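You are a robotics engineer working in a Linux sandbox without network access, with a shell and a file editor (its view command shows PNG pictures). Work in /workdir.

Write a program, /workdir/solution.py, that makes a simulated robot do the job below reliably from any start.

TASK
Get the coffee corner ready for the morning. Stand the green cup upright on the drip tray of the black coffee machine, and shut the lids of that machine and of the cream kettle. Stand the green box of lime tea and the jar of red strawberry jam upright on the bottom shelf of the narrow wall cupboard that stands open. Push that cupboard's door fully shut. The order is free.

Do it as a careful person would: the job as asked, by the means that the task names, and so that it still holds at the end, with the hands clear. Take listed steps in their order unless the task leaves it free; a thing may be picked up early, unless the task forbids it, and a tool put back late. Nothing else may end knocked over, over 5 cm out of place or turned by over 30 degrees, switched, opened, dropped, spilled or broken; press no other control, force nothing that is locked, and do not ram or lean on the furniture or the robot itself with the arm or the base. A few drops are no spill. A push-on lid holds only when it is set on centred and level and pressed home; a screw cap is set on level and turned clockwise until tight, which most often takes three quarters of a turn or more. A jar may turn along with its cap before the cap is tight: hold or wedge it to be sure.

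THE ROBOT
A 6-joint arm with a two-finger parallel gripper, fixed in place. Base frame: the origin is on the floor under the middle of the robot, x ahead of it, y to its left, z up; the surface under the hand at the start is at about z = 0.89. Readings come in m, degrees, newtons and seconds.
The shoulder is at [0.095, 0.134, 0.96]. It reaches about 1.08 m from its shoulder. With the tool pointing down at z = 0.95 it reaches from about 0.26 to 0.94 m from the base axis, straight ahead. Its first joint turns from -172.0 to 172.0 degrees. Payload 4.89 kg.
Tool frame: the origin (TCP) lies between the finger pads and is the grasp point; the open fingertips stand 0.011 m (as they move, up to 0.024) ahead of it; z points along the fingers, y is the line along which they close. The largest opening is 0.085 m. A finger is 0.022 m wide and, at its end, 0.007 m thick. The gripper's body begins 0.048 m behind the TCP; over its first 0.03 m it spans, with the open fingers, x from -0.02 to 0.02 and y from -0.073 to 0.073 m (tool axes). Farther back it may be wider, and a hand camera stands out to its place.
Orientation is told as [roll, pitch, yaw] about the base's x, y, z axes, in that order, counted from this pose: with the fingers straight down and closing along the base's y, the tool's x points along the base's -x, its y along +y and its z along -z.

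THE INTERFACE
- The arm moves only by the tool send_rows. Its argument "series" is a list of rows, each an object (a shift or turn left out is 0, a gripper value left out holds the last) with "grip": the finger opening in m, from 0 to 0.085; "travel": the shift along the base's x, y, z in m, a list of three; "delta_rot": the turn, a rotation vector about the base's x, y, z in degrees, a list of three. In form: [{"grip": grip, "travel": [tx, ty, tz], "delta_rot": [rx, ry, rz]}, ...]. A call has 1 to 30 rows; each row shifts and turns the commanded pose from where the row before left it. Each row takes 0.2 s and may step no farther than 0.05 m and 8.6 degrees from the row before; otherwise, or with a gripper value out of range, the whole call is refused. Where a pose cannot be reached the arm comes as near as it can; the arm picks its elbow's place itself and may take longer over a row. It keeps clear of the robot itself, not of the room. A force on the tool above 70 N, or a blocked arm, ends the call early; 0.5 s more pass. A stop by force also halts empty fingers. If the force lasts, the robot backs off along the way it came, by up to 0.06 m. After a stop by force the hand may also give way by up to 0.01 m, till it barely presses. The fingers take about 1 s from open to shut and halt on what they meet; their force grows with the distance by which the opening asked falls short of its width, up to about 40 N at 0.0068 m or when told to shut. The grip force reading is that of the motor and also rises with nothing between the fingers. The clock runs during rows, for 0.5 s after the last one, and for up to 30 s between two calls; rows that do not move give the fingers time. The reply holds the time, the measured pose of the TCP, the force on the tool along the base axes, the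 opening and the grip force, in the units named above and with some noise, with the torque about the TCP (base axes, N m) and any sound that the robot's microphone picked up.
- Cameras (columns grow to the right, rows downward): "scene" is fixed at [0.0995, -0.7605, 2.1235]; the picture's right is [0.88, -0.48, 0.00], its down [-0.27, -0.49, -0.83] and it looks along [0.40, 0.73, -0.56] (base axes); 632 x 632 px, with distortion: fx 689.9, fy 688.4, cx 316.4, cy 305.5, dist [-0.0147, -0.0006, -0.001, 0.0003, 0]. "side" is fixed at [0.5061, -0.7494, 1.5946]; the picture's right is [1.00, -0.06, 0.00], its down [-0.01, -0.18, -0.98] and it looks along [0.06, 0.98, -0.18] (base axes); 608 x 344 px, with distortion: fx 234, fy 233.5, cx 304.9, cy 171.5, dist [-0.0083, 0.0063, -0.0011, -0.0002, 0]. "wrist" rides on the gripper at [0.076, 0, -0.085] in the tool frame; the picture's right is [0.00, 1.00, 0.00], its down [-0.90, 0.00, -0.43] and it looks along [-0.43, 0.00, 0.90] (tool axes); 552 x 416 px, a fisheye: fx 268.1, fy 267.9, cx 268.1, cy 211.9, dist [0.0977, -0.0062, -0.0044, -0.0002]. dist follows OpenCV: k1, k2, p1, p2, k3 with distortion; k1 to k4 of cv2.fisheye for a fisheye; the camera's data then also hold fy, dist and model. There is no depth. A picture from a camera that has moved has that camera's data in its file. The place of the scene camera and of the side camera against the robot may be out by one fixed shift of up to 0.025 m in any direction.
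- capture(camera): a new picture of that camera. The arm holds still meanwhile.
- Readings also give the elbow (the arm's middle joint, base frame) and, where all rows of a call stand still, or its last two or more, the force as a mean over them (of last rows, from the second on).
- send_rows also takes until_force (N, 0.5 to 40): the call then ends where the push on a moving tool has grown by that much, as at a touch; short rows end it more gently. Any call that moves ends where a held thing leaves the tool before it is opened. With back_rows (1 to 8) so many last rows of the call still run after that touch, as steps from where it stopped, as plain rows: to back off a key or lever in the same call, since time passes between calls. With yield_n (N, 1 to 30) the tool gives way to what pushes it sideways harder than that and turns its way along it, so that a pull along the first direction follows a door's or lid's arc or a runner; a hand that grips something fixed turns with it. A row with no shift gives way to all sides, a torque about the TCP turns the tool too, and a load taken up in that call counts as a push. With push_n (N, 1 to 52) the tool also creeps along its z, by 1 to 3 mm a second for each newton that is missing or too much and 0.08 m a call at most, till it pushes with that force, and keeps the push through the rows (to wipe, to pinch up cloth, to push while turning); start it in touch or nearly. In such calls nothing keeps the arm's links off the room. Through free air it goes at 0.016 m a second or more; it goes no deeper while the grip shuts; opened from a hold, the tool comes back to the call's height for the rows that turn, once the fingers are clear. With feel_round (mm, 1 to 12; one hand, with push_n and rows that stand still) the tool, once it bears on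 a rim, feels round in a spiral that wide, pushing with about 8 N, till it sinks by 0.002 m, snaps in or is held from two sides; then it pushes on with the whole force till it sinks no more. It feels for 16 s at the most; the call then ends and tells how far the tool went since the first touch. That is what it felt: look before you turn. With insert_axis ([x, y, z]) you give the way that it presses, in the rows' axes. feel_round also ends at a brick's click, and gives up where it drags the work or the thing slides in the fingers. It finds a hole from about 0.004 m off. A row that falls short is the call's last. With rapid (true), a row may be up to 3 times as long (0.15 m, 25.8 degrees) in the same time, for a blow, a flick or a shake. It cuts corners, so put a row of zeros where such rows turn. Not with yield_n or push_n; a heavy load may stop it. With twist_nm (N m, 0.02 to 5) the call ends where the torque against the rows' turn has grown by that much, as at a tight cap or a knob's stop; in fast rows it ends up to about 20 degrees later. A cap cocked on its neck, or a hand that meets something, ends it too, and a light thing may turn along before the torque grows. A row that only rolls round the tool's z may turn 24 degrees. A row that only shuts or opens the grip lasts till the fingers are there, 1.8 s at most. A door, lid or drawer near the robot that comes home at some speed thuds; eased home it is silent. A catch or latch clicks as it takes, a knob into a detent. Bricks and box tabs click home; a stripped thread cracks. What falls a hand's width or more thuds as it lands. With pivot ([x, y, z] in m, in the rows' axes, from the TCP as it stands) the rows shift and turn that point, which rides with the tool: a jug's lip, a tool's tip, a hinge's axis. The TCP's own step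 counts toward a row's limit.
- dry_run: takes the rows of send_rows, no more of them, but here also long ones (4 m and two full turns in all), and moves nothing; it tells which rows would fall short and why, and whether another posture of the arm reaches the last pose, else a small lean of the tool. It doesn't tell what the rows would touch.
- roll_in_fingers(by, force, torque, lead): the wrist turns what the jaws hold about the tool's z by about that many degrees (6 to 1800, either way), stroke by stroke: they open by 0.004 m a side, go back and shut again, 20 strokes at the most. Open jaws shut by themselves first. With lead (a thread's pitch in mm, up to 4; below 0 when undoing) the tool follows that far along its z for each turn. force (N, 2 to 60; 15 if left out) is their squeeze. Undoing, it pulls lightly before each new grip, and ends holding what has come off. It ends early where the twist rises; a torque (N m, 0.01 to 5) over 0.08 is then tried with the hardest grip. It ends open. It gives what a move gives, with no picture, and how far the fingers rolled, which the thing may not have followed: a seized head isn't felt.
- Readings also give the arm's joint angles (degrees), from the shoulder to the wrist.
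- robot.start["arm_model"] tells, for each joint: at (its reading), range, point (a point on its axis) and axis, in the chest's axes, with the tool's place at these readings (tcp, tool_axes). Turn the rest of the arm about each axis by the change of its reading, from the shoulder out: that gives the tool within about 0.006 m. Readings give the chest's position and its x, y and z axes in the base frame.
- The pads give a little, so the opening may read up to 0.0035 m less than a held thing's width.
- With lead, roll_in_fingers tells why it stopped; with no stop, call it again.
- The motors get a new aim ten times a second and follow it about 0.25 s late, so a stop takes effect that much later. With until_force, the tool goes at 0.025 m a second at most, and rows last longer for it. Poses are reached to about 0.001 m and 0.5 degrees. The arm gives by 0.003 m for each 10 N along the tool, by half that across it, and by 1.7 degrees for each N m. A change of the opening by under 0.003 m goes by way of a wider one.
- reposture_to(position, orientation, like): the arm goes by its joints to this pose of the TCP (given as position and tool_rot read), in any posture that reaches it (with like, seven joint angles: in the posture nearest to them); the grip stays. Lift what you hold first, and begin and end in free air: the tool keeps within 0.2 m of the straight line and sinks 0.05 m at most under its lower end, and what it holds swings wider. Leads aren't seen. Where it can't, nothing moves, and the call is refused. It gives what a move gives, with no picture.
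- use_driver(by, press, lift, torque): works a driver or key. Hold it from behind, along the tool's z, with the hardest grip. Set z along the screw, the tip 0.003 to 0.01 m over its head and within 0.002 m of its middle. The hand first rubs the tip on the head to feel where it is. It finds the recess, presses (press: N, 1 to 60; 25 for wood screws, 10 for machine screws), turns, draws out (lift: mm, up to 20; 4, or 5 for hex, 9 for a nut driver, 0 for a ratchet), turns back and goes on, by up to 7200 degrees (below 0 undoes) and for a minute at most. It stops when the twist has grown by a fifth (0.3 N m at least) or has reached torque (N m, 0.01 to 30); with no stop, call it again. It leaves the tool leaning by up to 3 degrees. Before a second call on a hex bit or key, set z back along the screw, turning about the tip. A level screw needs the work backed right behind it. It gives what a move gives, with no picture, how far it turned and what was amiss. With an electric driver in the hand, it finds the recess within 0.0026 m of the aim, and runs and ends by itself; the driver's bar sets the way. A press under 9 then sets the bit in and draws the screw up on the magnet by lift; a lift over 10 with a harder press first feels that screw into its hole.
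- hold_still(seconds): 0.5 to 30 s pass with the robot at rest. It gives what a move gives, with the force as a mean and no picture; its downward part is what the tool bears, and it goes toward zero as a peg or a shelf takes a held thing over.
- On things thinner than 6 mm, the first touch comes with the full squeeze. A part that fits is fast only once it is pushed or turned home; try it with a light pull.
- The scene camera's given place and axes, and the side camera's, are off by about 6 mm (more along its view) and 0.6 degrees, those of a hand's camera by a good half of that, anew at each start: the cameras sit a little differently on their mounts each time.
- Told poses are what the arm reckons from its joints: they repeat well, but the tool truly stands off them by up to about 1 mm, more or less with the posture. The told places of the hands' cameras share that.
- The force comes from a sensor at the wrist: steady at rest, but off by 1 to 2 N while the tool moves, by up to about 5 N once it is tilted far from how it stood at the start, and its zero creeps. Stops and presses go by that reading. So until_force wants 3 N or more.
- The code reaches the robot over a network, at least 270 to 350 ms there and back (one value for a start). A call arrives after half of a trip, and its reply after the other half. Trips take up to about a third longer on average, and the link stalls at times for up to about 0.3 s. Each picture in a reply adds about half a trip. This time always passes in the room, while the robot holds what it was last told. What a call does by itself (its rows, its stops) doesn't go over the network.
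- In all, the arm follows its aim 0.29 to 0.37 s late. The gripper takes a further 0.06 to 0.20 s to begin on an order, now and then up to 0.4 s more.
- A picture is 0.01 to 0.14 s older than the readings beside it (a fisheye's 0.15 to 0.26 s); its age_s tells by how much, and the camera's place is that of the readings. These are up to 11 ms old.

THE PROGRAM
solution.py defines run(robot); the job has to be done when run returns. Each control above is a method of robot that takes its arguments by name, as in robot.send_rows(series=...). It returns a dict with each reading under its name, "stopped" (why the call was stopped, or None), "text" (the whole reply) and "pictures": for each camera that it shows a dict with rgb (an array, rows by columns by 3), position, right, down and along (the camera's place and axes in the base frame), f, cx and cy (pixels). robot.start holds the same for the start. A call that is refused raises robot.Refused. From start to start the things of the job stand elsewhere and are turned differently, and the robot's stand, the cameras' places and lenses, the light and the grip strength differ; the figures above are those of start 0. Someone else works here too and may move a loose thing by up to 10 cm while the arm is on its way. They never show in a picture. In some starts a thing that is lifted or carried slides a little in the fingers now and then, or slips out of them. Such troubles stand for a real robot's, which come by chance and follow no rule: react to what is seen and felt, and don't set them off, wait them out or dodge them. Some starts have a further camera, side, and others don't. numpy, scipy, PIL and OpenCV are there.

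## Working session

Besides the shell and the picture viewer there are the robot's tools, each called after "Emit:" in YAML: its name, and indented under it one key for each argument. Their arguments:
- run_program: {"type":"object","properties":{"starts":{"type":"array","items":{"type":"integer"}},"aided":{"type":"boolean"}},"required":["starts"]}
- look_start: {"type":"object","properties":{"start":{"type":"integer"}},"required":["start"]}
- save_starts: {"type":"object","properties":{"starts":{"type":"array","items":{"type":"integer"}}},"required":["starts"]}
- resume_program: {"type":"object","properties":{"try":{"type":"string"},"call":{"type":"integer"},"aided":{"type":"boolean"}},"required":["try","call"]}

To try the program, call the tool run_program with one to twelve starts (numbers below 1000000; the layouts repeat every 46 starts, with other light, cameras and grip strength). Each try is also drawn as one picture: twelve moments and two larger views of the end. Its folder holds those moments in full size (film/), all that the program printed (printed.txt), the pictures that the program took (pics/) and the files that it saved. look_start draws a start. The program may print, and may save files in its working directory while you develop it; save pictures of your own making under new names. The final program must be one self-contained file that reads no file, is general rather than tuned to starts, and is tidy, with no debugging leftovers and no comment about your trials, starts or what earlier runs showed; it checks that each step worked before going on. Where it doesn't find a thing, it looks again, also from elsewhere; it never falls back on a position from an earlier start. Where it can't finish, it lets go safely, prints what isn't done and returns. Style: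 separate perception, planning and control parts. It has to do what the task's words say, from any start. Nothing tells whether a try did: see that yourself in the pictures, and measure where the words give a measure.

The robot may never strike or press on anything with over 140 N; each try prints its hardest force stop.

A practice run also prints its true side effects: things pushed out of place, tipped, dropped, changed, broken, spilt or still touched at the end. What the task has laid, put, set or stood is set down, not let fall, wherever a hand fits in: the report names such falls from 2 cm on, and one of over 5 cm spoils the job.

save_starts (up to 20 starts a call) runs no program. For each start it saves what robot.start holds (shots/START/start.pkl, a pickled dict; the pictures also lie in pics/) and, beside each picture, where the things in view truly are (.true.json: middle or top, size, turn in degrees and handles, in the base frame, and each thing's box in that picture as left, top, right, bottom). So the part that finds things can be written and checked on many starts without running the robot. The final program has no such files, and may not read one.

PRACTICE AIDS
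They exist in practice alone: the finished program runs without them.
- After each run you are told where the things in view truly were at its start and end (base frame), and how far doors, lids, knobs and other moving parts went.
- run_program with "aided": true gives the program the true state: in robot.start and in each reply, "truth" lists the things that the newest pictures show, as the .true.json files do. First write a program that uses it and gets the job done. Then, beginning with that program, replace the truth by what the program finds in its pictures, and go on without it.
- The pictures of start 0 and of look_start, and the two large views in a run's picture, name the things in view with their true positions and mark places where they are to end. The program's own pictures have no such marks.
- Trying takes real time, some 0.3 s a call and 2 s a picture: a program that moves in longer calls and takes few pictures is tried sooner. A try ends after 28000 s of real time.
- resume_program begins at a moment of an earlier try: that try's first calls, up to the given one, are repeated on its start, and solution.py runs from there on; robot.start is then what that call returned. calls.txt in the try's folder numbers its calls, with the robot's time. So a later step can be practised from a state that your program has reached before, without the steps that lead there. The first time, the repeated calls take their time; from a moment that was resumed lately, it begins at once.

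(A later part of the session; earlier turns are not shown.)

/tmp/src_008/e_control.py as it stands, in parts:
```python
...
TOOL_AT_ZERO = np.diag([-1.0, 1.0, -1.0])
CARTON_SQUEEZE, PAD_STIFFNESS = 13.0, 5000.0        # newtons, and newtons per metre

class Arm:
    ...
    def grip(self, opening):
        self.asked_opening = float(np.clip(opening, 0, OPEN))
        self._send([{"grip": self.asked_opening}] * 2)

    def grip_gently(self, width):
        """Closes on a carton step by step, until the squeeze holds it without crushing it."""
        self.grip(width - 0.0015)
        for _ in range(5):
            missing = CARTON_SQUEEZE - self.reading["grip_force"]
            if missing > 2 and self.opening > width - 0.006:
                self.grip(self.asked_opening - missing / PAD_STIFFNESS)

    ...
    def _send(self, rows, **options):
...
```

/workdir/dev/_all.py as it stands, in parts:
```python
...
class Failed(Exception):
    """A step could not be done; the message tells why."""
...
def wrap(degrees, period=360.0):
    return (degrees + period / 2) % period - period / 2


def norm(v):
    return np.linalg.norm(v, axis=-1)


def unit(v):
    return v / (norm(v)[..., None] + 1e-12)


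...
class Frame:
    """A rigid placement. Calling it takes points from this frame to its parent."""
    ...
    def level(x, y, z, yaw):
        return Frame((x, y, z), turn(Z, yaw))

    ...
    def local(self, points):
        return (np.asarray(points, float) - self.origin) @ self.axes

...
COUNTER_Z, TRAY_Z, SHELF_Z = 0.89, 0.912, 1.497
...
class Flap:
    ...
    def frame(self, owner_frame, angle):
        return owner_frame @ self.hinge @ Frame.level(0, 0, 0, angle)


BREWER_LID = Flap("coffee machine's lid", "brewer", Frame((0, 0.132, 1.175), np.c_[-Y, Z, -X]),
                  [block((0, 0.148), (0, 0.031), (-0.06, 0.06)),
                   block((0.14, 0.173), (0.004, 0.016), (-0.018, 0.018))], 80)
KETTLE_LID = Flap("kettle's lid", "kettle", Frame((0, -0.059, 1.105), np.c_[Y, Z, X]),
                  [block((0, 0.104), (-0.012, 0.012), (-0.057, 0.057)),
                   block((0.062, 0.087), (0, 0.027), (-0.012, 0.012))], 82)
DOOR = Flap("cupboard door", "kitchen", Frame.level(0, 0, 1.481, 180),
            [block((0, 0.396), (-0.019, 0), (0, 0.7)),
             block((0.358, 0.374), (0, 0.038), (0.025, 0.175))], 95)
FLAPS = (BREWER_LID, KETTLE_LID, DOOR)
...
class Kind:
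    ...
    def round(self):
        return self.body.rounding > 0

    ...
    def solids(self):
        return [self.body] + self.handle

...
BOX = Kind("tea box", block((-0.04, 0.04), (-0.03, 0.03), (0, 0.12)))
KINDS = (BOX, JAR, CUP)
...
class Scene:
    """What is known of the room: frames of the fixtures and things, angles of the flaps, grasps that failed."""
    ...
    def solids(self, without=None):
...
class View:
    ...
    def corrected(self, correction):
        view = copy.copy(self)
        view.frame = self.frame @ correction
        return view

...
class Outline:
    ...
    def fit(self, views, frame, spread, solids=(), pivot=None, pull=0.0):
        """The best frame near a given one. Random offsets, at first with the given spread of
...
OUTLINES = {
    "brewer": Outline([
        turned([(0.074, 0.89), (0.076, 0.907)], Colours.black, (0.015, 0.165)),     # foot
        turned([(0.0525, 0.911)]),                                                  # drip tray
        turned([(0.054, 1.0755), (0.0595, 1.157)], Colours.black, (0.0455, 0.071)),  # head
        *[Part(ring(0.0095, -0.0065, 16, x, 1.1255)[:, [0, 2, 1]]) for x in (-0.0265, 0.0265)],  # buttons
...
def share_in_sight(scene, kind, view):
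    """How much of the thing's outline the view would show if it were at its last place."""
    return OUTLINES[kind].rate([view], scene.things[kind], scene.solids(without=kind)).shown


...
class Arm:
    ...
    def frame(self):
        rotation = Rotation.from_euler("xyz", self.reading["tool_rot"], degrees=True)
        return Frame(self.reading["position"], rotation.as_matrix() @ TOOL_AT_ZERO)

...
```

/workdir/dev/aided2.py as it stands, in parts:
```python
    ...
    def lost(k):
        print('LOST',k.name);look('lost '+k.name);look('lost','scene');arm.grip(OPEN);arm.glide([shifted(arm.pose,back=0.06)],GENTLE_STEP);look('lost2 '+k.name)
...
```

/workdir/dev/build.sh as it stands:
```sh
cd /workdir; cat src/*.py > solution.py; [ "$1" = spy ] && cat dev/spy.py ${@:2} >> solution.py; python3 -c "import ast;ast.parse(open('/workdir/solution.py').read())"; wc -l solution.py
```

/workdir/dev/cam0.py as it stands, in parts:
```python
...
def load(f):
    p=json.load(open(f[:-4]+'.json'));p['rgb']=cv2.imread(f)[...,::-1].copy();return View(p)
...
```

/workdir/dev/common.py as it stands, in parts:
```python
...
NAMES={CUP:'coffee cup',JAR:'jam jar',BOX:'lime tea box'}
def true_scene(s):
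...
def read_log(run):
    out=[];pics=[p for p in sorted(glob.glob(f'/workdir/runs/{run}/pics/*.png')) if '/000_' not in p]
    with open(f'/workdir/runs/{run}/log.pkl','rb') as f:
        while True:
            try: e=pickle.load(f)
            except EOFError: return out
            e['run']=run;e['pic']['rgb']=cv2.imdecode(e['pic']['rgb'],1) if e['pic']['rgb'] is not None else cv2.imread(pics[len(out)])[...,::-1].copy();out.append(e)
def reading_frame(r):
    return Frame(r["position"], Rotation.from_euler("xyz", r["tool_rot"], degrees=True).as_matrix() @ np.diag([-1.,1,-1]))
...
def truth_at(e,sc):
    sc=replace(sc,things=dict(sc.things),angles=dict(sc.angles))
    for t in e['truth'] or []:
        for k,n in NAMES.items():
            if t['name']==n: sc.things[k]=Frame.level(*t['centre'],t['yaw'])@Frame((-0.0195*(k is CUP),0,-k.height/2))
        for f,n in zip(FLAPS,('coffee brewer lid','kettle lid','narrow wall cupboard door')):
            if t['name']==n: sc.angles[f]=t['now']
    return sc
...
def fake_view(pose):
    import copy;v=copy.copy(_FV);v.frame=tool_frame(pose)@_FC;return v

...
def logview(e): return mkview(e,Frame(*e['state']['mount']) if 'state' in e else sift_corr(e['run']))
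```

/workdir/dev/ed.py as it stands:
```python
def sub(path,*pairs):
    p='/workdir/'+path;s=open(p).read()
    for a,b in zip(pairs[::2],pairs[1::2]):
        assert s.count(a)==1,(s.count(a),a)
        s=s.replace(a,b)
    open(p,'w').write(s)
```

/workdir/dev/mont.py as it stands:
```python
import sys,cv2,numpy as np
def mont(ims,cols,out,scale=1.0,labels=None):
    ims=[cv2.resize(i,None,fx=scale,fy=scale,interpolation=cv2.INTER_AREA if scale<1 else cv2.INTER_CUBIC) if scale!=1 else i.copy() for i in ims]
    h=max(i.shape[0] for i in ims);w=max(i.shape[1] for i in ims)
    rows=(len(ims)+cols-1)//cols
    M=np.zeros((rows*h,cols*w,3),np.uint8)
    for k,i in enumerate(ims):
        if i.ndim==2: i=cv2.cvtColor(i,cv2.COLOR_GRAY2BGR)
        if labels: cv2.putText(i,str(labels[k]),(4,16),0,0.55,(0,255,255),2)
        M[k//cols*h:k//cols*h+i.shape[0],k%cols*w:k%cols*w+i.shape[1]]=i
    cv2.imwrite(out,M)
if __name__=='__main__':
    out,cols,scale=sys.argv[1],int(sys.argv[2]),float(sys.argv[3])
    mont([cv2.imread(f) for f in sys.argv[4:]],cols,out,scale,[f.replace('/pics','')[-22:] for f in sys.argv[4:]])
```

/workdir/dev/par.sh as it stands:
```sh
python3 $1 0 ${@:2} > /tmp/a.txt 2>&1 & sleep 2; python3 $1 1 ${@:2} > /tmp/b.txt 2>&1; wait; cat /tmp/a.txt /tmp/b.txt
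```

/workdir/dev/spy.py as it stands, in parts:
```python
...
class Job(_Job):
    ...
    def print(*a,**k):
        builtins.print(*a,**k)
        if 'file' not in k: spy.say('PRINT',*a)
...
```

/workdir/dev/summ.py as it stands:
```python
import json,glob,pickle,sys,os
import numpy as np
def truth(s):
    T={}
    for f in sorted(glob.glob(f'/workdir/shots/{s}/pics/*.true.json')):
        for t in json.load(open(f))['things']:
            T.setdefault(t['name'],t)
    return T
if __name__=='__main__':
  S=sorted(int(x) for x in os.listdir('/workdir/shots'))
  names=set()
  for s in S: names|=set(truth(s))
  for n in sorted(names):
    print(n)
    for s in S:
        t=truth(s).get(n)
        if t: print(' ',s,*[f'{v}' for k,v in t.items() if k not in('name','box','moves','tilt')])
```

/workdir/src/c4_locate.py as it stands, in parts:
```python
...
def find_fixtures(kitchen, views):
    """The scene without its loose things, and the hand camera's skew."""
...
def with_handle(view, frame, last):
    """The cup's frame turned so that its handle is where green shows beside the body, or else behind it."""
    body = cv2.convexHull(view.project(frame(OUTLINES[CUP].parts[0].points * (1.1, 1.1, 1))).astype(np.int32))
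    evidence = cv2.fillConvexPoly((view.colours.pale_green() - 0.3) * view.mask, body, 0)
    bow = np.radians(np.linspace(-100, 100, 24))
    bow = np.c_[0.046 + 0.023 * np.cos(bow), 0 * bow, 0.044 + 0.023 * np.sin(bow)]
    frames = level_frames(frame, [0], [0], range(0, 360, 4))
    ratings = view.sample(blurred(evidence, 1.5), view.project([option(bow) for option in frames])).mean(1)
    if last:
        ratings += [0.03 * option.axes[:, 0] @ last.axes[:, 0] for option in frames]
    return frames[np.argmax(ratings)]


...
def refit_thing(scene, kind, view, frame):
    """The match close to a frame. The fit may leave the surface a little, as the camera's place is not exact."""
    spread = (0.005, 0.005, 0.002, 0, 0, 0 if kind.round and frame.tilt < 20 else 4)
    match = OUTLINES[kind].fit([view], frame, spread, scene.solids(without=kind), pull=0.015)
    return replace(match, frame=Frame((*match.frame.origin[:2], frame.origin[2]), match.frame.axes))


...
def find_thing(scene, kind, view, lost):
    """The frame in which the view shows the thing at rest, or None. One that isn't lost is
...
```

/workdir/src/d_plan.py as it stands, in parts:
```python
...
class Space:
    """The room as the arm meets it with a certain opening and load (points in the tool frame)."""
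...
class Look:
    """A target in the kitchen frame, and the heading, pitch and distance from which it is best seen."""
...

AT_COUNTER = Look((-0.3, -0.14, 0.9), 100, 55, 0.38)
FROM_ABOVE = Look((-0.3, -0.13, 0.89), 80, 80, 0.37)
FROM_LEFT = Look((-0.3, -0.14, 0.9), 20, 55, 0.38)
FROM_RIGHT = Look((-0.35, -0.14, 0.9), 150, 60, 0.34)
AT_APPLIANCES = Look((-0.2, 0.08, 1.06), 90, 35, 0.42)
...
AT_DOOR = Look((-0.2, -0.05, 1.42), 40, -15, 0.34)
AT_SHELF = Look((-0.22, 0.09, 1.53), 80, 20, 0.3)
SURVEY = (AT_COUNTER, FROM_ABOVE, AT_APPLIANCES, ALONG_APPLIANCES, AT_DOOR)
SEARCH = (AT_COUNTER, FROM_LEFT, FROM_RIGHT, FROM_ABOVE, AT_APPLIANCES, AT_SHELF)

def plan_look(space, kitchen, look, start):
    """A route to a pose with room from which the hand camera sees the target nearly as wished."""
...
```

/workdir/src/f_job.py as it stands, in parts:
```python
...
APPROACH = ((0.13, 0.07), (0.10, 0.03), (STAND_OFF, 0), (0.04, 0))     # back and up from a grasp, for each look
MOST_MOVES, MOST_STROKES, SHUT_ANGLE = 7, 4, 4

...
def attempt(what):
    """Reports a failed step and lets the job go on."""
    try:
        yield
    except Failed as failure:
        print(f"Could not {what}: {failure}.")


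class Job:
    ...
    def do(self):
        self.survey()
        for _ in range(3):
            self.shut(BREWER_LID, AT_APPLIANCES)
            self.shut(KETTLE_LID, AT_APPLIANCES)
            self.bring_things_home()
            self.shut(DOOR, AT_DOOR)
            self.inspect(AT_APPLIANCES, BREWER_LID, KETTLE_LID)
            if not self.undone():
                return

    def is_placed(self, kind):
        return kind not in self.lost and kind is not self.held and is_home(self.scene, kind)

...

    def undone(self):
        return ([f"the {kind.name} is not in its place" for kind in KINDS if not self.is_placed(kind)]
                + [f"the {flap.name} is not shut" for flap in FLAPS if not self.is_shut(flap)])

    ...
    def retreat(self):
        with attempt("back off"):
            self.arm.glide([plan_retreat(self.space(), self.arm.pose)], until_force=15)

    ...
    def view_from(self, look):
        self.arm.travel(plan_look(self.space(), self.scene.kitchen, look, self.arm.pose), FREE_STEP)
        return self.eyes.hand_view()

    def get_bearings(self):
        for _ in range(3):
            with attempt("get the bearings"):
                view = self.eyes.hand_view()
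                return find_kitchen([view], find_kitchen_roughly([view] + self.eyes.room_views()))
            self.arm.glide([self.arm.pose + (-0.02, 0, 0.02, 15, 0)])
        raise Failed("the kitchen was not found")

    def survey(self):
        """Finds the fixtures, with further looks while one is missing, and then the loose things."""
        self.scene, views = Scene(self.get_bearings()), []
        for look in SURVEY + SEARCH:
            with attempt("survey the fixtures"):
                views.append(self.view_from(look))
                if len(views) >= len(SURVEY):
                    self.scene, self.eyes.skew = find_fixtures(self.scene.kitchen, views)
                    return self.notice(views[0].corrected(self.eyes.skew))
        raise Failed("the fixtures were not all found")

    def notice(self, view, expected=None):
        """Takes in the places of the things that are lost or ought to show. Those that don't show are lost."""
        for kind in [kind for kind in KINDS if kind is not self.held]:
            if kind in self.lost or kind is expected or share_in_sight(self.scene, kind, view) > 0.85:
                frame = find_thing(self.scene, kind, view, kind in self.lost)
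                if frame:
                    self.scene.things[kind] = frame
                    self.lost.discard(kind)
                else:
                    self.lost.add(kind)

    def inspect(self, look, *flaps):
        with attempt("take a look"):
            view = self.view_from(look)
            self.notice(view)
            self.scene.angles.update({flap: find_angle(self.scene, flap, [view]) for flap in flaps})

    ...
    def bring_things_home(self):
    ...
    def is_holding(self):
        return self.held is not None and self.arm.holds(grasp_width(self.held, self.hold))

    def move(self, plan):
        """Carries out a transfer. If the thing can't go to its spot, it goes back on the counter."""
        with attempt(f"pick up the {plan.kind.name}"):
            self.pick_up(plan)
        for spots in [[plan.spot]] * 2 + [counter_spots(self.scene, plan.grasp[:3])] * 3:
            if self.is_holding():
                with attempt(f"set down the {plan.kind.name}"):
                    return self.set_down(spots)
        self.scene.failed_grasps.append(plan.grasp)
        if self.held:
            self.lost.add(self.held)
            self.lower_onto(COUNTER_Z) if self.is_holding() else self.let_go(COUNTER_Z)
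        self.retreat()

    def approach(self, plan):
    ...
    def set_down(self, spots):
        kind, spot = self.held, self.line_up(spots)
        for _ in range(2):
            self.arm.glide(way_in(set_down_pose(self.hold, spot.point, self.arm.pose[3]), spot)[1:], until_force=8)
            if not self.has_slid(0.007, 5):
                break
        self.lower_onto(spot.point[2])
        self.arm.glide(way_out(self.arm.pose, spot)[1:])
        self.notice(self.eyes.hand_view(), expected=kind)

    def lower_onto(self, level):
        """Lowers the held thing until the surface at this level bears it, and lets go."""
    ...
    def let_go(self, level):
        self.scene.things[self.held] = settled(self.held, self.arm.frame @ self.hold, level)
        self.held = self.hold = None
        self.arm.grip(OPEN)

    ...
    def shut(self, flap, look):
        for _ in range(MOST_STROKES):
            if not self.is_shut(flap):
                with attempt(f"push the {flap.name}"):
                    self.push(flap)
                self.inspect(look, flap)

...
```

View /tmp/m.png

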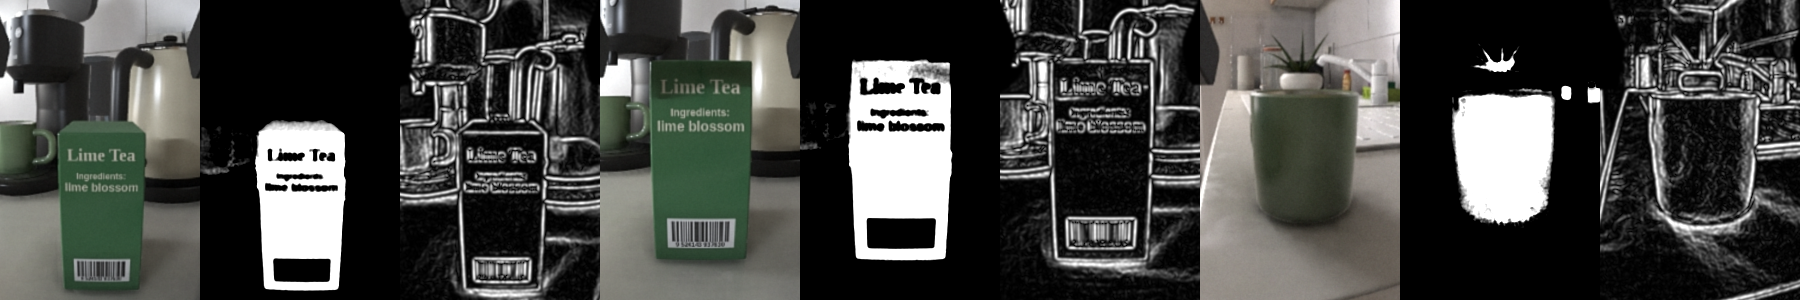

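```bash
cd /workdir; cat > dev/t1.py <<'E'
from common import *
for s in range(34):
    T=truth(s);print(s,[T[n]['size'] for n in NAMES.values()],end=' | ' if s%2==0 else '\n')
for run in sorted(glob.glob('runs/008*')):
    with open(run+'/log.pkl','rb') as f:
        for i in range(5): e=pickle.load(f)
    print(run,[(t['size'],t['foot_top_z']) for t in e['truth'] if t['name'] in NAMES.values()])
E
python3 dev/t1.py; grep -h "grip_gently" runs/008_start{48,62,55}/calls.log | cut -c1-170
```

```text
0 [[0.109, 0.07, 0.078], [0.072, 0.068, 0.094], [0.08, 0.06, 0.12]] | 1 [[0.109, 0.07, 0.078], [0.072, 0.068, 0.094], [0.08, 0.06, 0.12]]
2 [[0.109, 0.07, 0.078], [0.072, 0.068, 0.094], [0.08, 0.06, 0.12]] | 3 [[0.109, 0.07, 0.078], [0.072, 0.068, 0.094], [0.08, 0.06, 0.12]]
4 [[0.109, 0.07, 0.078], [0.072, 0.068, 0.094], [0.08, 0.06, 0.12]] | 5 [[0.109, 0.07, 0.078], [0.072, 0.068, 0.094], [0.08, 0.06, 0.12]]
6 [[0.109, 0.07, 0.078], [0.072, 0.068, 0.094], [0.08, 0.06, 0.12]] | 7 [[0.109, 0.07, 0.078], [0.072, 0.068, 0.094], [0.08, 0.06, 0.12]]
8 [[0.109, 0.07, 0.078], [0.072, 0.068, 0.094], [0.08, 0.06, 0.12]] | 9 [[0.109, 0.07, 0.078], [0.072, 0.068, 0.094], [0.08, 0.06, 0.12]]
10 [[0.109, 0.07, 0.078], [0.072, 0.068, 0.094], [0.08, 0.06, 0.12]] | 11 [[0.109, 0.07, 0.078], [0.072, 0.068, 0.094], [0.08, 0.06, 0.12]]
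12 [[0.109, 0.07, 0.078], [0.072, 0.068, 0.094], [0.08, 0.06, 0.12]] | 13 [[0.109, 0.07, 0.078], [0.072, 0.068, 0.094], [0.08, 0.06, 0.12]]
14 [[0.109, 0.07, 0.078], [0.072, 0.068, 0.094], [0.08, 0.06, 0.12]] | 15 [[0.109, 0.07, 0.078], [0.072, 0.068, 0.094], [0.08, 0.06, 0.12]]
16 [[0.109, 0.07, 0.078], [0.072, 0.068, 0.094], [0.08, 0.06, 0.12]] | 17 [[0.109, 0.07, 0.078], [0.072, 0.068, 0.094], [0.08, 0.06, 0.12]]
18 [[0.109, 0.07, 0.078], [0.072, 0.068, 0.094], [0.08, 0.06, 0.12]] | 19 [[0.109, 0.07, 0.078], [0.072, 0.068, 0.094], [0.08, 0.06, 0.12]]
20 [[0.109, 0.07, 0.078], [0.072, 0.068, 0.094], [0.08, 0.06, 0.12]] | 21 [[0.109, 0.07, 0.078], [0.072, 0.068, 0.094], [0.08, 0.06, 0.12]]
22 [[0.109, 0.07, 0.078], [0.072, 0.068, 0.094], [0.08, 0.06, 0.12]] | 23 [[0.109, 0.07, 0.078], [0.072, 0.068, 0.094], [0.08, 0.06, 0.12]]
24 [[0.109, 0.07, 0.078], [0.072, 0.068, 0.094], [0.08, 0.06, 0.12]] | 25 [[0.109, 0.07, 0.078], [0.072, 0.068, 0.094], [0.08, 0.06, 0.12]]
26 [[0.109, 0.07, 0.078], [0.072, 0.068, 0.094], [0.08, 0.06, 0.12]] | 27 [[0.109, 0.07, 0.078], [0.072, 0.068, 0.094], [0.08, 0.06, 0.12]]
28 [[0.109, 0.07, 0.078], [0.072, 0.068, 0.094], [0.08, 0.06, 0.12]] | 29 [[0.109, 0.07, 0.078], [0.072, 0.068, 0.094], [0.08, 0.06, 0.12]]
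30 [[0.109, 0.07, 0.078], [0.072, 0.068, 0.094], [0.08, 0.06, 0.12]] | 31 [[0.109, 0.07, 0.078], [0.072, 0.068, 0.094], [0.08, 0.06, 0.12]]
32 [[0.109, 0.07, 0.078], [0.072, 0.068, 0.094], [0.08, 0.06, 0.12]] | 33 [[0.109, 0.07, 0.078], [0.072, 0.068, 0.094], [0.08, 0.06, 0.12]]
runs/008_start0 [([0.072, 0.068, 0.094], [0.89, 0.984]), ([0.08, 0.06, 0.12], [0.89, 1.01]), ([0.109, 0.07, 0.078], [0.89, 0.968])]
runs/008_start48 [([0.072, 0.068, 0.094], [0.89, 0.984]), ([0.08, 0.06, 0.12], [0.89, 1.01]), ([0.109, 0.07, 0.078], [0.89, 0.968])]
runs/008_start52 [([0.072, 0.068, 0.094], [0.89, 0.984]), ([0.08, 0.06, 0.12], [0.89, 1.01]), ([0.109, 0.07, 0.078], [0.89, 0.968])]
runs/008_start55 [([0.072, 0.068, 0.094], [0.89, 0.984]), ([0.08, 0.06, 0.12], [0.89, 1.01]), ([0.109, 0.07, 0.078], [0.89, 0.968])]
runs/008_start57 [([0.072, 0.068, 0.094], [0.89, 0.984]), ([0.08, 0.06, 0.12], [0.89, 1.01]), ([0.109, 0.07, 0.078], [0.89, 0.968])]
runs/008_start58 [([0.072, 0.068, 0.094], [0.89, 0.984]), ([0.08, 0.06, 0.12], [0.89, 1.01]), ([0.109, 0.07, 0.078], [0.89, 0.968])]
runs/008_start60 [([0.072, 0.068, 0.094], [0.89, 0.984]), ([0.08, 0.06, 0.12], [0.89, 1.01]), ([0.109, 0.07, 0.078], [0.89, 0.968])]
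runs/008_start62 [([0.072, 0.068, 0.094], [0.89, 0.984]), ([0.08, 0.06, 0.12], [0.89, 1.01]), ([0.109, 0.07, 0.078], [0.89, 0.968])]
runs/008_start66 [([0.072, 0.068, 0.094], [0.89, 0.984]), ([0.08, 0.06, 0.12], [0.89, 1.01]), ([0.109, 0.07, 0.078], [0.89, 0.968])]
runs/008_start76 [([0.072, 0.068, 0.094], [0.89, 0.984]), ([0.08, 0.06, 0.12], [0.89, 1.01]), ([0.109, 0.07, 0.078], [0.89, 0.968])]
  #93 267.3 pick_up>grip_gently>grip 2r K=[-0.056 -0.11   0.986] h-49 p90 F=[-0.8, 0.5, -0.3] o=0.0583 g=0.1 STOP stopped in row 2: the held thing left the tool 
  #94 269.2 pick_up>grip_gently>grip 2r K=[-0.056 -0.11   0.986] h-49 p90 F=[-0.4, 0.5, 0.0] o=0.0563 g=1.1  
  #95 270.7 pick_up>grip_gently>grip 2r K=[-0.056 -0.11   0.987] h-49 p90 F=[-0.1, 1.0, -0.1] o=0.0557 g=10.7  
  #96 272.0 pick_up>grip_gently>grip 2r K=[-0.056 -0.11   0.987] h-49 p90 F=[0.2, 1.1, -0.7] o=0.0557 g=11.2  
  #121 335.4 pick_up>grip_gently>grip 2r K=[-0.063 -0.104  0.974] h120 p30 F=[1.0, 2.0, 0.0] o=0.0592 g=0.8  
  #122 337.1 pick_up>grip_gently>grip 2r K=[-0.063 -0.104  0.974] h120 p30 F=[0.7, 2.7, 0.2] o=0.0583 g=10.4  
  #123 338.4 pick_up>grip_gently>grip 2r K=[-0.063 -0.104  0.974] h120 p30 F=[1.2, 1.8, 0.3] o=0.0583 g=11.2  
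  #90 270.4 pick_up>grip_gently>grip 2r K=[-0.048 -0.113  0.986] h129 p90 F=[0.0, -1.2, 0.3] o=0.0595 g=3.8  
  #91 272.0 pick_up>grip_gently>grip 2r K=[-0.048 -0.113  0.986] h129 p90 F=[0.1, -1.2, 0.5] o=0.0592 g=8.4  
  #92 273.4 pick_up>grip_gently>grip 2r K=[-0.048 -0.113  0.986] h129 p90 F=[-0.3, -0.9, 0.3] o=0.0592 g=9.6  
  #93 274.8 pick_up>grip_gently>grip 2r K=[-0.048 -0.113  0.986] h129 p90 F=[-0.3, -0.7, 0.2] o=0.0592 g=10.2  
  #94 276.3 pick_up>grip_gently>grip 2r K=[-0.048 -0.113  0.986] h129 p90 F=[-0.4, -0.3, 0.0] o=0.0589 g=12.6  
  #138 398.2 pick_up>grip_gently>grip 2r K=[-0.07  -0.089  0.986] h119 p90 F=[0.0, 0.1, 1.0] o=0.0595 g=3.8  
  #139 399.8 pick_up>grip_gently>grip 2r K=[-0.07  -0.09   0.986] h119 p90 F=[-0.1, 0.1, 0.4] o=0.0592 g=7.9  
  #140 401.2 pick_up>grip_gently>grip 2r K=[-0.07  -0.09   0.986] h119 p90 F=[0.0, 0.1, 0.2] o=0.0592 g=9.7  
  #141 402.7 pick_up>grip_gently>grip 2r K=[-0.07  -0.09   0.986] h119 p90 F=[0.2, -0.2, 0.6] o=0.0592 g=12.7  
  #163 457.1 pick_up>grip_gently>grip 2r K=[-0.071 -0.108  0.974] h93 p27 F=[1.5, 0.4, -0.9] o=0.0617 g=8.9  
  #164 458.5 pick_up>grip_gently>grip 2r K=[-0.071 -0.107  0.974] h93 p27 F=[1.9, 0.8, -1.3] o=0.0617 g=9.6  
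  #165 459.9 pick_up>grip_gently>grip 2r K=[-0.071 -0.107  0.974] h93 p27 F=[1.5, 0.6, -1.0] o=0.0611 g=12.4  
  #97 288.5 pick_up>grip_gently>grip 2r K=[-0.015 -0.248  0.973] h135 p27 F=[1.1, -1.5, 0.6] o=0.0605 g=5.5  
  #98 290.1 pick_up>grip_gently>grip 2r K=[-0.015 -0.248  0.973] h135 p27 F=[1.0, -2.2, 0.4] o=0.06 g=9.3  
  #99 292.0 pick_up>grip_gently>grip 2r K=[-0.015 -0.248  0.973] h135 p27 F=[0.8, -1.8, 0.2] o=0.06 g=11.1  
```

```bash
cd /workdir; cat > dev/t_refit2.py <<'E'
from common import *
half=int(sys.argv[1])
runs=sorted(os.path.basename(r) for r in glob.glob('runs/00[78]_*'))[half::2]
V=[(0.002,0.015),(0.001,0.015),(0.001,0.04),(0.0005,0.015),(0,0.015),(0,0.04)]
R={};rng=np.random.default_rng(0)
for run in runs:
    L=read_log(run);T=true_scene(int(run.split('start')[1]));skew=Frame(*pickle.load(open(f'/tmp/fx_{run}.pkl','rb'))[3])
    exp={};cur=None
    for l in open(f'runs/{run}/calls.log'):
        if l.startswith('PLAN'): cur=[k for k in KINDS if k.name in l][0]
        if ' capture ' in l: exp[int(l.split()[0][1:])]=cur
    for e in L:
        T=truth_at(e,T)
        if 'approach' not in e['tag']: continue
        k=exp[e['n']];v=logview(e).corrected(skew);t=T.things[k]
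        if share_in_sight(T,k,v)<0.7: continue
        f0=t@Frame.level(*rng.normal(0,0.002,2),0,rng.normal(0,1.5));y=reading_frame(e['reading']).axes[:,1];ah=np.cross(y,Z)
        for zs,pull in V:
            m=OUTLINES[k].fit([v],f0,(0.005,0.005,zs,0,0,0 if k.round else 4),T.solids(without=k),pull=pull);d=m.frame.origin-t.origin
            R.setdefault((k.name,zs,pull),[]).append((d@ah*1000,d@y*1000,wrap(m.frame.yaw-t.yaw)*(k is BOX),m.merit))
for k,r in sorted(R.items()):
    r=np.array(r);print(k,len(r),'mean',r.mean(0).round(2),'std',r.std(0)[:3].round(1),'max',np.abs(r).max(0)[:3].round(1),'minmerit',r[:,3].min().round(2))
E
bash dev/par.sh dev/t_refit2.py
```

```text
('cup', 0, 0.015) 31 mean [ 0.14 -0.08  0.    0.64] std [1.4 1.3 0. ] max [5.  2.8 0. ] minmerit 0.48
('cup', 0, 0.04) 31 mean [ 0.02 -0.13  0.    0.64] std [1.  1.2 0. ] max [2.8 2.7 0. ] minmerit 0.48
('cup', 0.0005, 0.015) 31 mean [ 0.22 -0.13  0.    0.65] std [1.2 1.3 0. ] max [3.4 2.9 0. ] minmerit 0.48
('cup', 0.001, 0.015) 31 mean [ 0.29 -0.14  0.    0.65] std [1.3 1.3 0. ] max [3.5 2.9 0. ] minmerit 0.48
('cup', 0.001, 0.04) 31 mean [ 0.17 -0.13  0.    0.65] std [1.1 1.2 0. ] max [2.7 2.8 0. ] minmerit 0.47
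('cup', 0.002, 0.015) 31 mean [ 0.69 -0.13  0.    0.66] std [2.1 1.2 0. ] max [8.3 2.9 0. ] minmerit 0.48
('jam jar', 0, 0.015) 40 mean [ 0.54 -0.48  0.    0.45] std [1.5 1.3 0. ] max [5.6 2.8 0. ] minmerit 0.29
('jam jar', 0, 0.04) 40 mean [ 0.44 -0.44  0.    0.45] std [1.4 1.2 0. ] max [4.3 2.7 0. ] minmerit 0.27
('jam jar', 0.0005, 0.015) 40 mean [ 0.72 -0.46  0.    0.46] std [1.3 1.3 0. ] max [4.7 2.8 0. ] minmerit 0.3
('jam jar', 0.001, 0.015) 40 mean [ 1.08 -0.5   0.    0.46] std [1.2 1.4 0. ] max [4.7 2.9 0. ] minmerit 0.31
('jam jar', 0.001, 0.04) 40 mean [ 0.59 -0.46  0.    0.46] std [1.3 1.2 0. ] max [3.6 2.7 0. ] minmerit 0.27
('jam jar', 0.002, 0.015) 40 mean [ 1.7  -0.53  0.    0.47] std [1.5 1.4 0. ] max [5.2 3.  0. ] minmerit 0.32
('tea box', 0, 0.015) 38 mean [ 1.01  0.11 -0.01  0.72] std [1.  0.9 1. ] max [3.5 1.6 3.8] minmerit 0.53
('tea box', 0, 0.04) 38 mean [1.   0.12 0.01 0.72] std [1.  0.8 0.9] max [3.5 1.6 3.3] minmerit 0.53
('tea box', 0.0005, 0.015) 38 mean [ 1.3   0.1  -0.04  0.74] std [1.  0.8 0.8] max [3.5 1.5 2.9] minmerit 0.55
('tea box', 0.001, 0.015) 38 mean [ 1.64  0.09 -0.05  0.75] std [1.2 0.8 0.7] max [4.3 1.4 1.9] minmerit 0.56
('tea box', 0.001, 0.04) 38 mean [ 1.36  0.1  -0.02  0.74] std [1.  0.8 0.8] max [3.5 1.5 2.7] minmerit 0.56
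('tea box', 0.002, 0.015) 38 mean [ 1.87  0.1  -0.05  0.76] std [1.4 0.8 0.7] max [5.5 1.4 1.6] minmerit 0.56
('cup', 0, 0.015) 21 mean [ 1.78 -0.33  0.    0.66] std [1.4 0.7 0. ] max [6.3 1.6 0. ] minmerit 0.52
('cup', 0, 0.04) 21 mean [ 1.38 -0.34  0.    0.66] std [0.6 0.7 0. ] max [2.4 1.5 0. ] minmerit 0.52
('cup', 0.0005, 0.015) 21 mean [ 1.7  -0.35  0.    0.67] std [0.8 0.7 0. ] max [3.2 1.5 0. ] minmerit 0.52
('cup', 0.001, 0.015) 21 mean [ 2.02 -0.33  0.    0.67] std [1.1 0.7 0. ] max [5.5 1.5 0. ] minmerit 0.52
('cup', 0.001, 0.04) 21 mean [ 1.73 -0.32  0.    0.67] std [0.8 0.7 0. ] max [3.2 1.4 0. ] minmerit 0.52
('cup', 0.002, 0.015) 21 mean [ 2.13 -0.33  0.    0.67] std [1.3 0.7 0. ] max [6.3 1.5 0. ] minmerit 0.52
('jam jar', 0, 0.015) 24 mean [1.1  0.4  0.   0.52] std [0.6 0.8 0. ] max [2.4 1.9 0. ] minmerit 0.32
('jam jar', 0, 0.04) 24 mean [0.92 0.33 0.   0.52] std [0.6 0.8 0. ] max [1.9 1.8 0. ] minmerit 0.32
('jam jar', 0.0005, 0.015) 24 mean [1.3  0.41 0.   0.53] std [0.7 0.8 0. ] max [2.6 1.9 0. ] minmerit 0.32
('jam jar', 0.001, 0.015) 24 mean [1.59 0.37 0.   0.53] std [0.8 0.9 0. ] max [3.1 1.9 0. ] minmerit 0.33
('jam jar', 0.001, 0.04) 24 mean [1.1  0.32 0.   0.53] std [0.6 0.8 0. ] max [2.2 1.8 0. ] minmerit 0.32
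('jam jar', 0.002, 0.015) 24 mean [1.89 0.45 0.   0.53] std [1.  0.8 0. ] max [3.7 1.9 0. ] minmerit 0.33
('tea box', 0, 0.015) 48 mean [0.8  0.43 0.21 0.69] std [1.6 1.  0.8] max [8.3 2.1 3.9] minmerit 0.47
('tea box', 0, 0.04) 48 mean [0.66 0.4  0.24 0.68] std [1.4 1.  0.8] max [7.8 1.9 3.5] minmerit 0.47
('tea box', 0.0005, 0.015) 48 mean [0.99 0.5  0.28 0.7 ] std [1.4 0.9 0.6] max [8.3 2.1 1.5] minmerit 0.51
('tea box', 0.001, 0.015) 48 mean [1.41 0.47 0.29 0.71] std [1.6 0.9 0.5] max [8.5 2.2 1.5] minmerit 0.51
('tea box', 0.001, 0.04) 48 mean [1.01 0.42 0.26 0.7 ] std [1.3 0.9 0.6] max [8.  2.  1.4] minmerit 0.51
('tea box', 0.002, 0.015) 48 mean [1.74 0.47 0.31 0.71] std [1.9 0.9 0.5] max [9.2 2.3 1.5] minmerit 0.52
```

```bash
cd /workdir/dev; python3 - <<'E'
from ed import sub
sub('src/c4_locate.py','spread = (0.005, 0.005, 0.002, 0','spread = (0.005, 0.005, 0.0008, 0','pull=0.015','pull=0.025',
'ratings += [0.03 * option.axes[:, 0] @ last.axes[:, 0] for option in frames]','ratings -= [0.15 * min(norm(option.axes[:, 0] - last.axes[:, 0]), 1) for option in frames]')
sub('src/e_control.py','13.0, 5000.0','13.0, 6000.0',
'''        self._send([{"grip": self.asked_opening}] * 2)
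''','''        for _ in range(2):
            if not self._send([{"grip": self.asked_opening}] * 2):
                break
''',
'''        self.grip(width - 0.0015)
        for _ in range(5):''','''        self.grip(width)
        for _ in range(8):''','width - 0.006:','width - 0.009:')
sub('src/d_plan.py','SEARCH = (AT_COUNTER, FROM_LEFT, FROM_RIGHT, FROM_ABOVE, AT_APPLIANCES, AT_SHELF)','SEARCH = (FROM_ABOVE, FROM_LEFT, FROM_RIGHT, AT_APPLIANCES, AT_SHELF, AT_COUNTER)')
sub('src/f_job.py','''            self.bring_things_home()
            self.shut(DOOR, AT_DOOR)
            self.inspect(AT_APPLIANCES, BREWER_LID, KETTLE_LID)
            if not self.undone():
                return
''','''            self.bring_things_home()
            self.inspect(AT_APPLIANCES, BREWER_LID, KETTLE_LID)
            self.inspect(AT_SHELF)
            if not self.undone(flaps=(BREWER_LID, KETTLE_LID)):
                break
        self.shut(DOOR, AT_DOOR)
''','def undone(self):','def undone(self, flaps=FLAPS):','is not shut" for flap in FLAPS if','is not shut" for flap in flaps if',
'MOST_MOVES, MOST_STROKES, SHUT_ANGLE = 7, 4, 4','MOST_MOVES, MOST_STROKES, SHUT_ANGLE = 9, 5, 4',
'''        """Finds the fixtures, with further looks while one is missing, and then the loose things."""
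        self.scene, views = Scene(self.get_bearings()), []
        for look in SURVEY + SEARCH:
            with attempt("survey the fixtures"):
                views.append(self.view_from(look))
                if len(views) >= len(SURVEY):
                    self.scene, self.eyes.skew = find_fixtures(self.scene.kitchen, views)
                    return self.notice(views[0].corrected(self.eyes.skew))
        raise Failed("the fixtures were not all found")
''','''        """Finds the fixtures, with further looks while one is missing, and then the loose things."""
        self.scene, views = Scene(self.get_bearings()), []
        for look in SURVEY + SEARCH:
            with attempt("survey the fixtures"):
                views.append(self.view_from(look))
                if len(views) >= len(SURVEY):
                    self.scene, self.eyes.skew = find_fixtures(self.scene.kitchen, views)
                    break
        else:
            raise Failed("the fixtures were not all found")
        for view in views[:2]:
            self.notice(view.corrected(self.eyes.skew))
''',
'''                frame = find_thing(self.scene, kind, view, kind in self.lost)
                if frame:
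                    self.scene.things[kind] = frame
                    self.lost.discard(kind)
                else:
                    self.lost.add(kind)
''','''                self.note(kind, find_thing(self.scene, kind, view, kind in self.lost), in_passing=kind is not expected)

    def note(self, kind, frame, in_passing):
        """A glance in passing doesn't shift a placed thing, and it takes two views to believe that one has fallen."""
        last = self.scene.things.get(kind, Frame())
        if frame and not (in_passing and self.is_placed(kind) and norm(frame.origin - last.origin) < 0.025):
            self.scene.things[kind] = frame
        if frame is None or frame.tilt > last.tilt + 45:
            self.lost.add(kind)
        else:
            self.lost.discard(kind)
''',
'''        if self.held:
            self.lost.add(self.held)
            self.lower_onto(COUNTER_Z) if self.is_holding() else self.let_go(COUNTER_Z)
        self.retreat()
''','''        if self.is_holding():
            self.lower_onto(COUNTER_Z)
        elif self.held:
            self.lost.add(self.held)
            self.let_go(COUNTER_Z)
        self.retreat()
''')
E
cd ..; cat > dev/t1.py <<'E'
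from common import *
for name,looks in (('C',[AT_COUNTER,Look((-0.28,-0.16,0.9),92,55,0.38),Look((-0.27,-0.17,0.9),90,58,0.40)]),('A',[FROM_ABOVE,Look((-0.27,-0.15,0.89),85,80,0.39)])):
  for look in looks:
    R=[];P=[]
    for s in range(34):
        T=true_scene(s);sp=Space(Scene(T.kitchen).solids())
        r=plan_look(sp,T.kitchen,look,np.r_[0.497,0.0245,1.2295,0,90]) if s%3==0 or True else None
        if r is None: print('none',s);continue
        v=fake_view(r[-1]);P.append(np.r_[T.kitchen.local(r[-1][:3]),r[-1][3]-T.kitchen.yaw,r[-1][4]])
        R.append([share_in_sight(T,k,v) for k in KINDS]+[np.degrees(np.arccos(unit(v.frame.local(T.things[k](k.hull)))[:,2].min())) for k in KINDS])
    R=np.array(R);print(look,'min',R.min(0)[:3],'mean',R.mean(0),'max',R.max(0)[3:],np.median(P,0),np.std(P,0))
E
python3 dev/t1.py
```

```text
Look(target=(-0.3, -0.14, 0.9), heading=100, pitch=55, distance=0.38) min [0.631 0.83  0.882] mean [ 0.961  0.989  0.996 47.859 35.033 32.369] max [64.801 62.993 52.59 ] [ -0.274  -0.286   1.152 100.     55.   ] [0. 0. 0. 0. 0.]
Look(target=(-0.28, -0.16, 0.9), heading=92, pitch=55, distance=0.38) min [0.929 0.935 0.876] mean [ 0.996  0.998  0.993 41.116 31.332 34.179] max [56.422 54.938 55.053] [-0.275 -0.308  1.152 92.    55.   ] [0.006 0.001 0.    2.353 0.   ]
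Look(target=(-0.27, -0.17, 0.9), heading=90, pitch=58, distance=0.4) min [0.985 0.96  0.897] mean [ 1.     0.999  0.997 37.232 29.114 33.973] max [51.251 49.985 53.668] [-0.27  -0.318  1.174 90.    58.   ] [0. 0. 0. 0. 0.]
Look(target=(-0.3, -0.13, 0.89), heading=80, pitch=80, distance=0.37) min [0.722 0.63  0.663] mean [ 0.98   0.976  0.989 47.526 37.048 41.623] max [61.404 58.677 63.013] [-0.304 -0.155  1.171 80.    80.   ] [0.001 0.    0.    1.69  0.   ]
Look(target=(-0.27, -0.15, 0.89), heading=85, pitch=80, distance=0.39) min [0.924 1.    1.   ] mean [ 0.998  1.     1.    42.323 32.814 39.753] max [56.72  54.227 59.168] [-0.273 -0.181  1.19  85.    80.   ] [0.001 0.    0.    1.69  0.   ]
```

```bash
cd /workdir/dev; python3 - <<'E'
from ed import sub
sub('src/d_plan.py','Look((-0.3, -0.14, 0.9), 100, 55, 0.38)','Look((-0.27, -0.17, 0.9), 90, 58, 0.4)','Look((-0.3, -0.13, 0.89), 80, 80, 0.37)','Look((-0.27, -0.15, 0.89), 85, 80, 0.39)')
E
cd ..; bash dev/build.sh spy
```

```text
1754 solution.py
```

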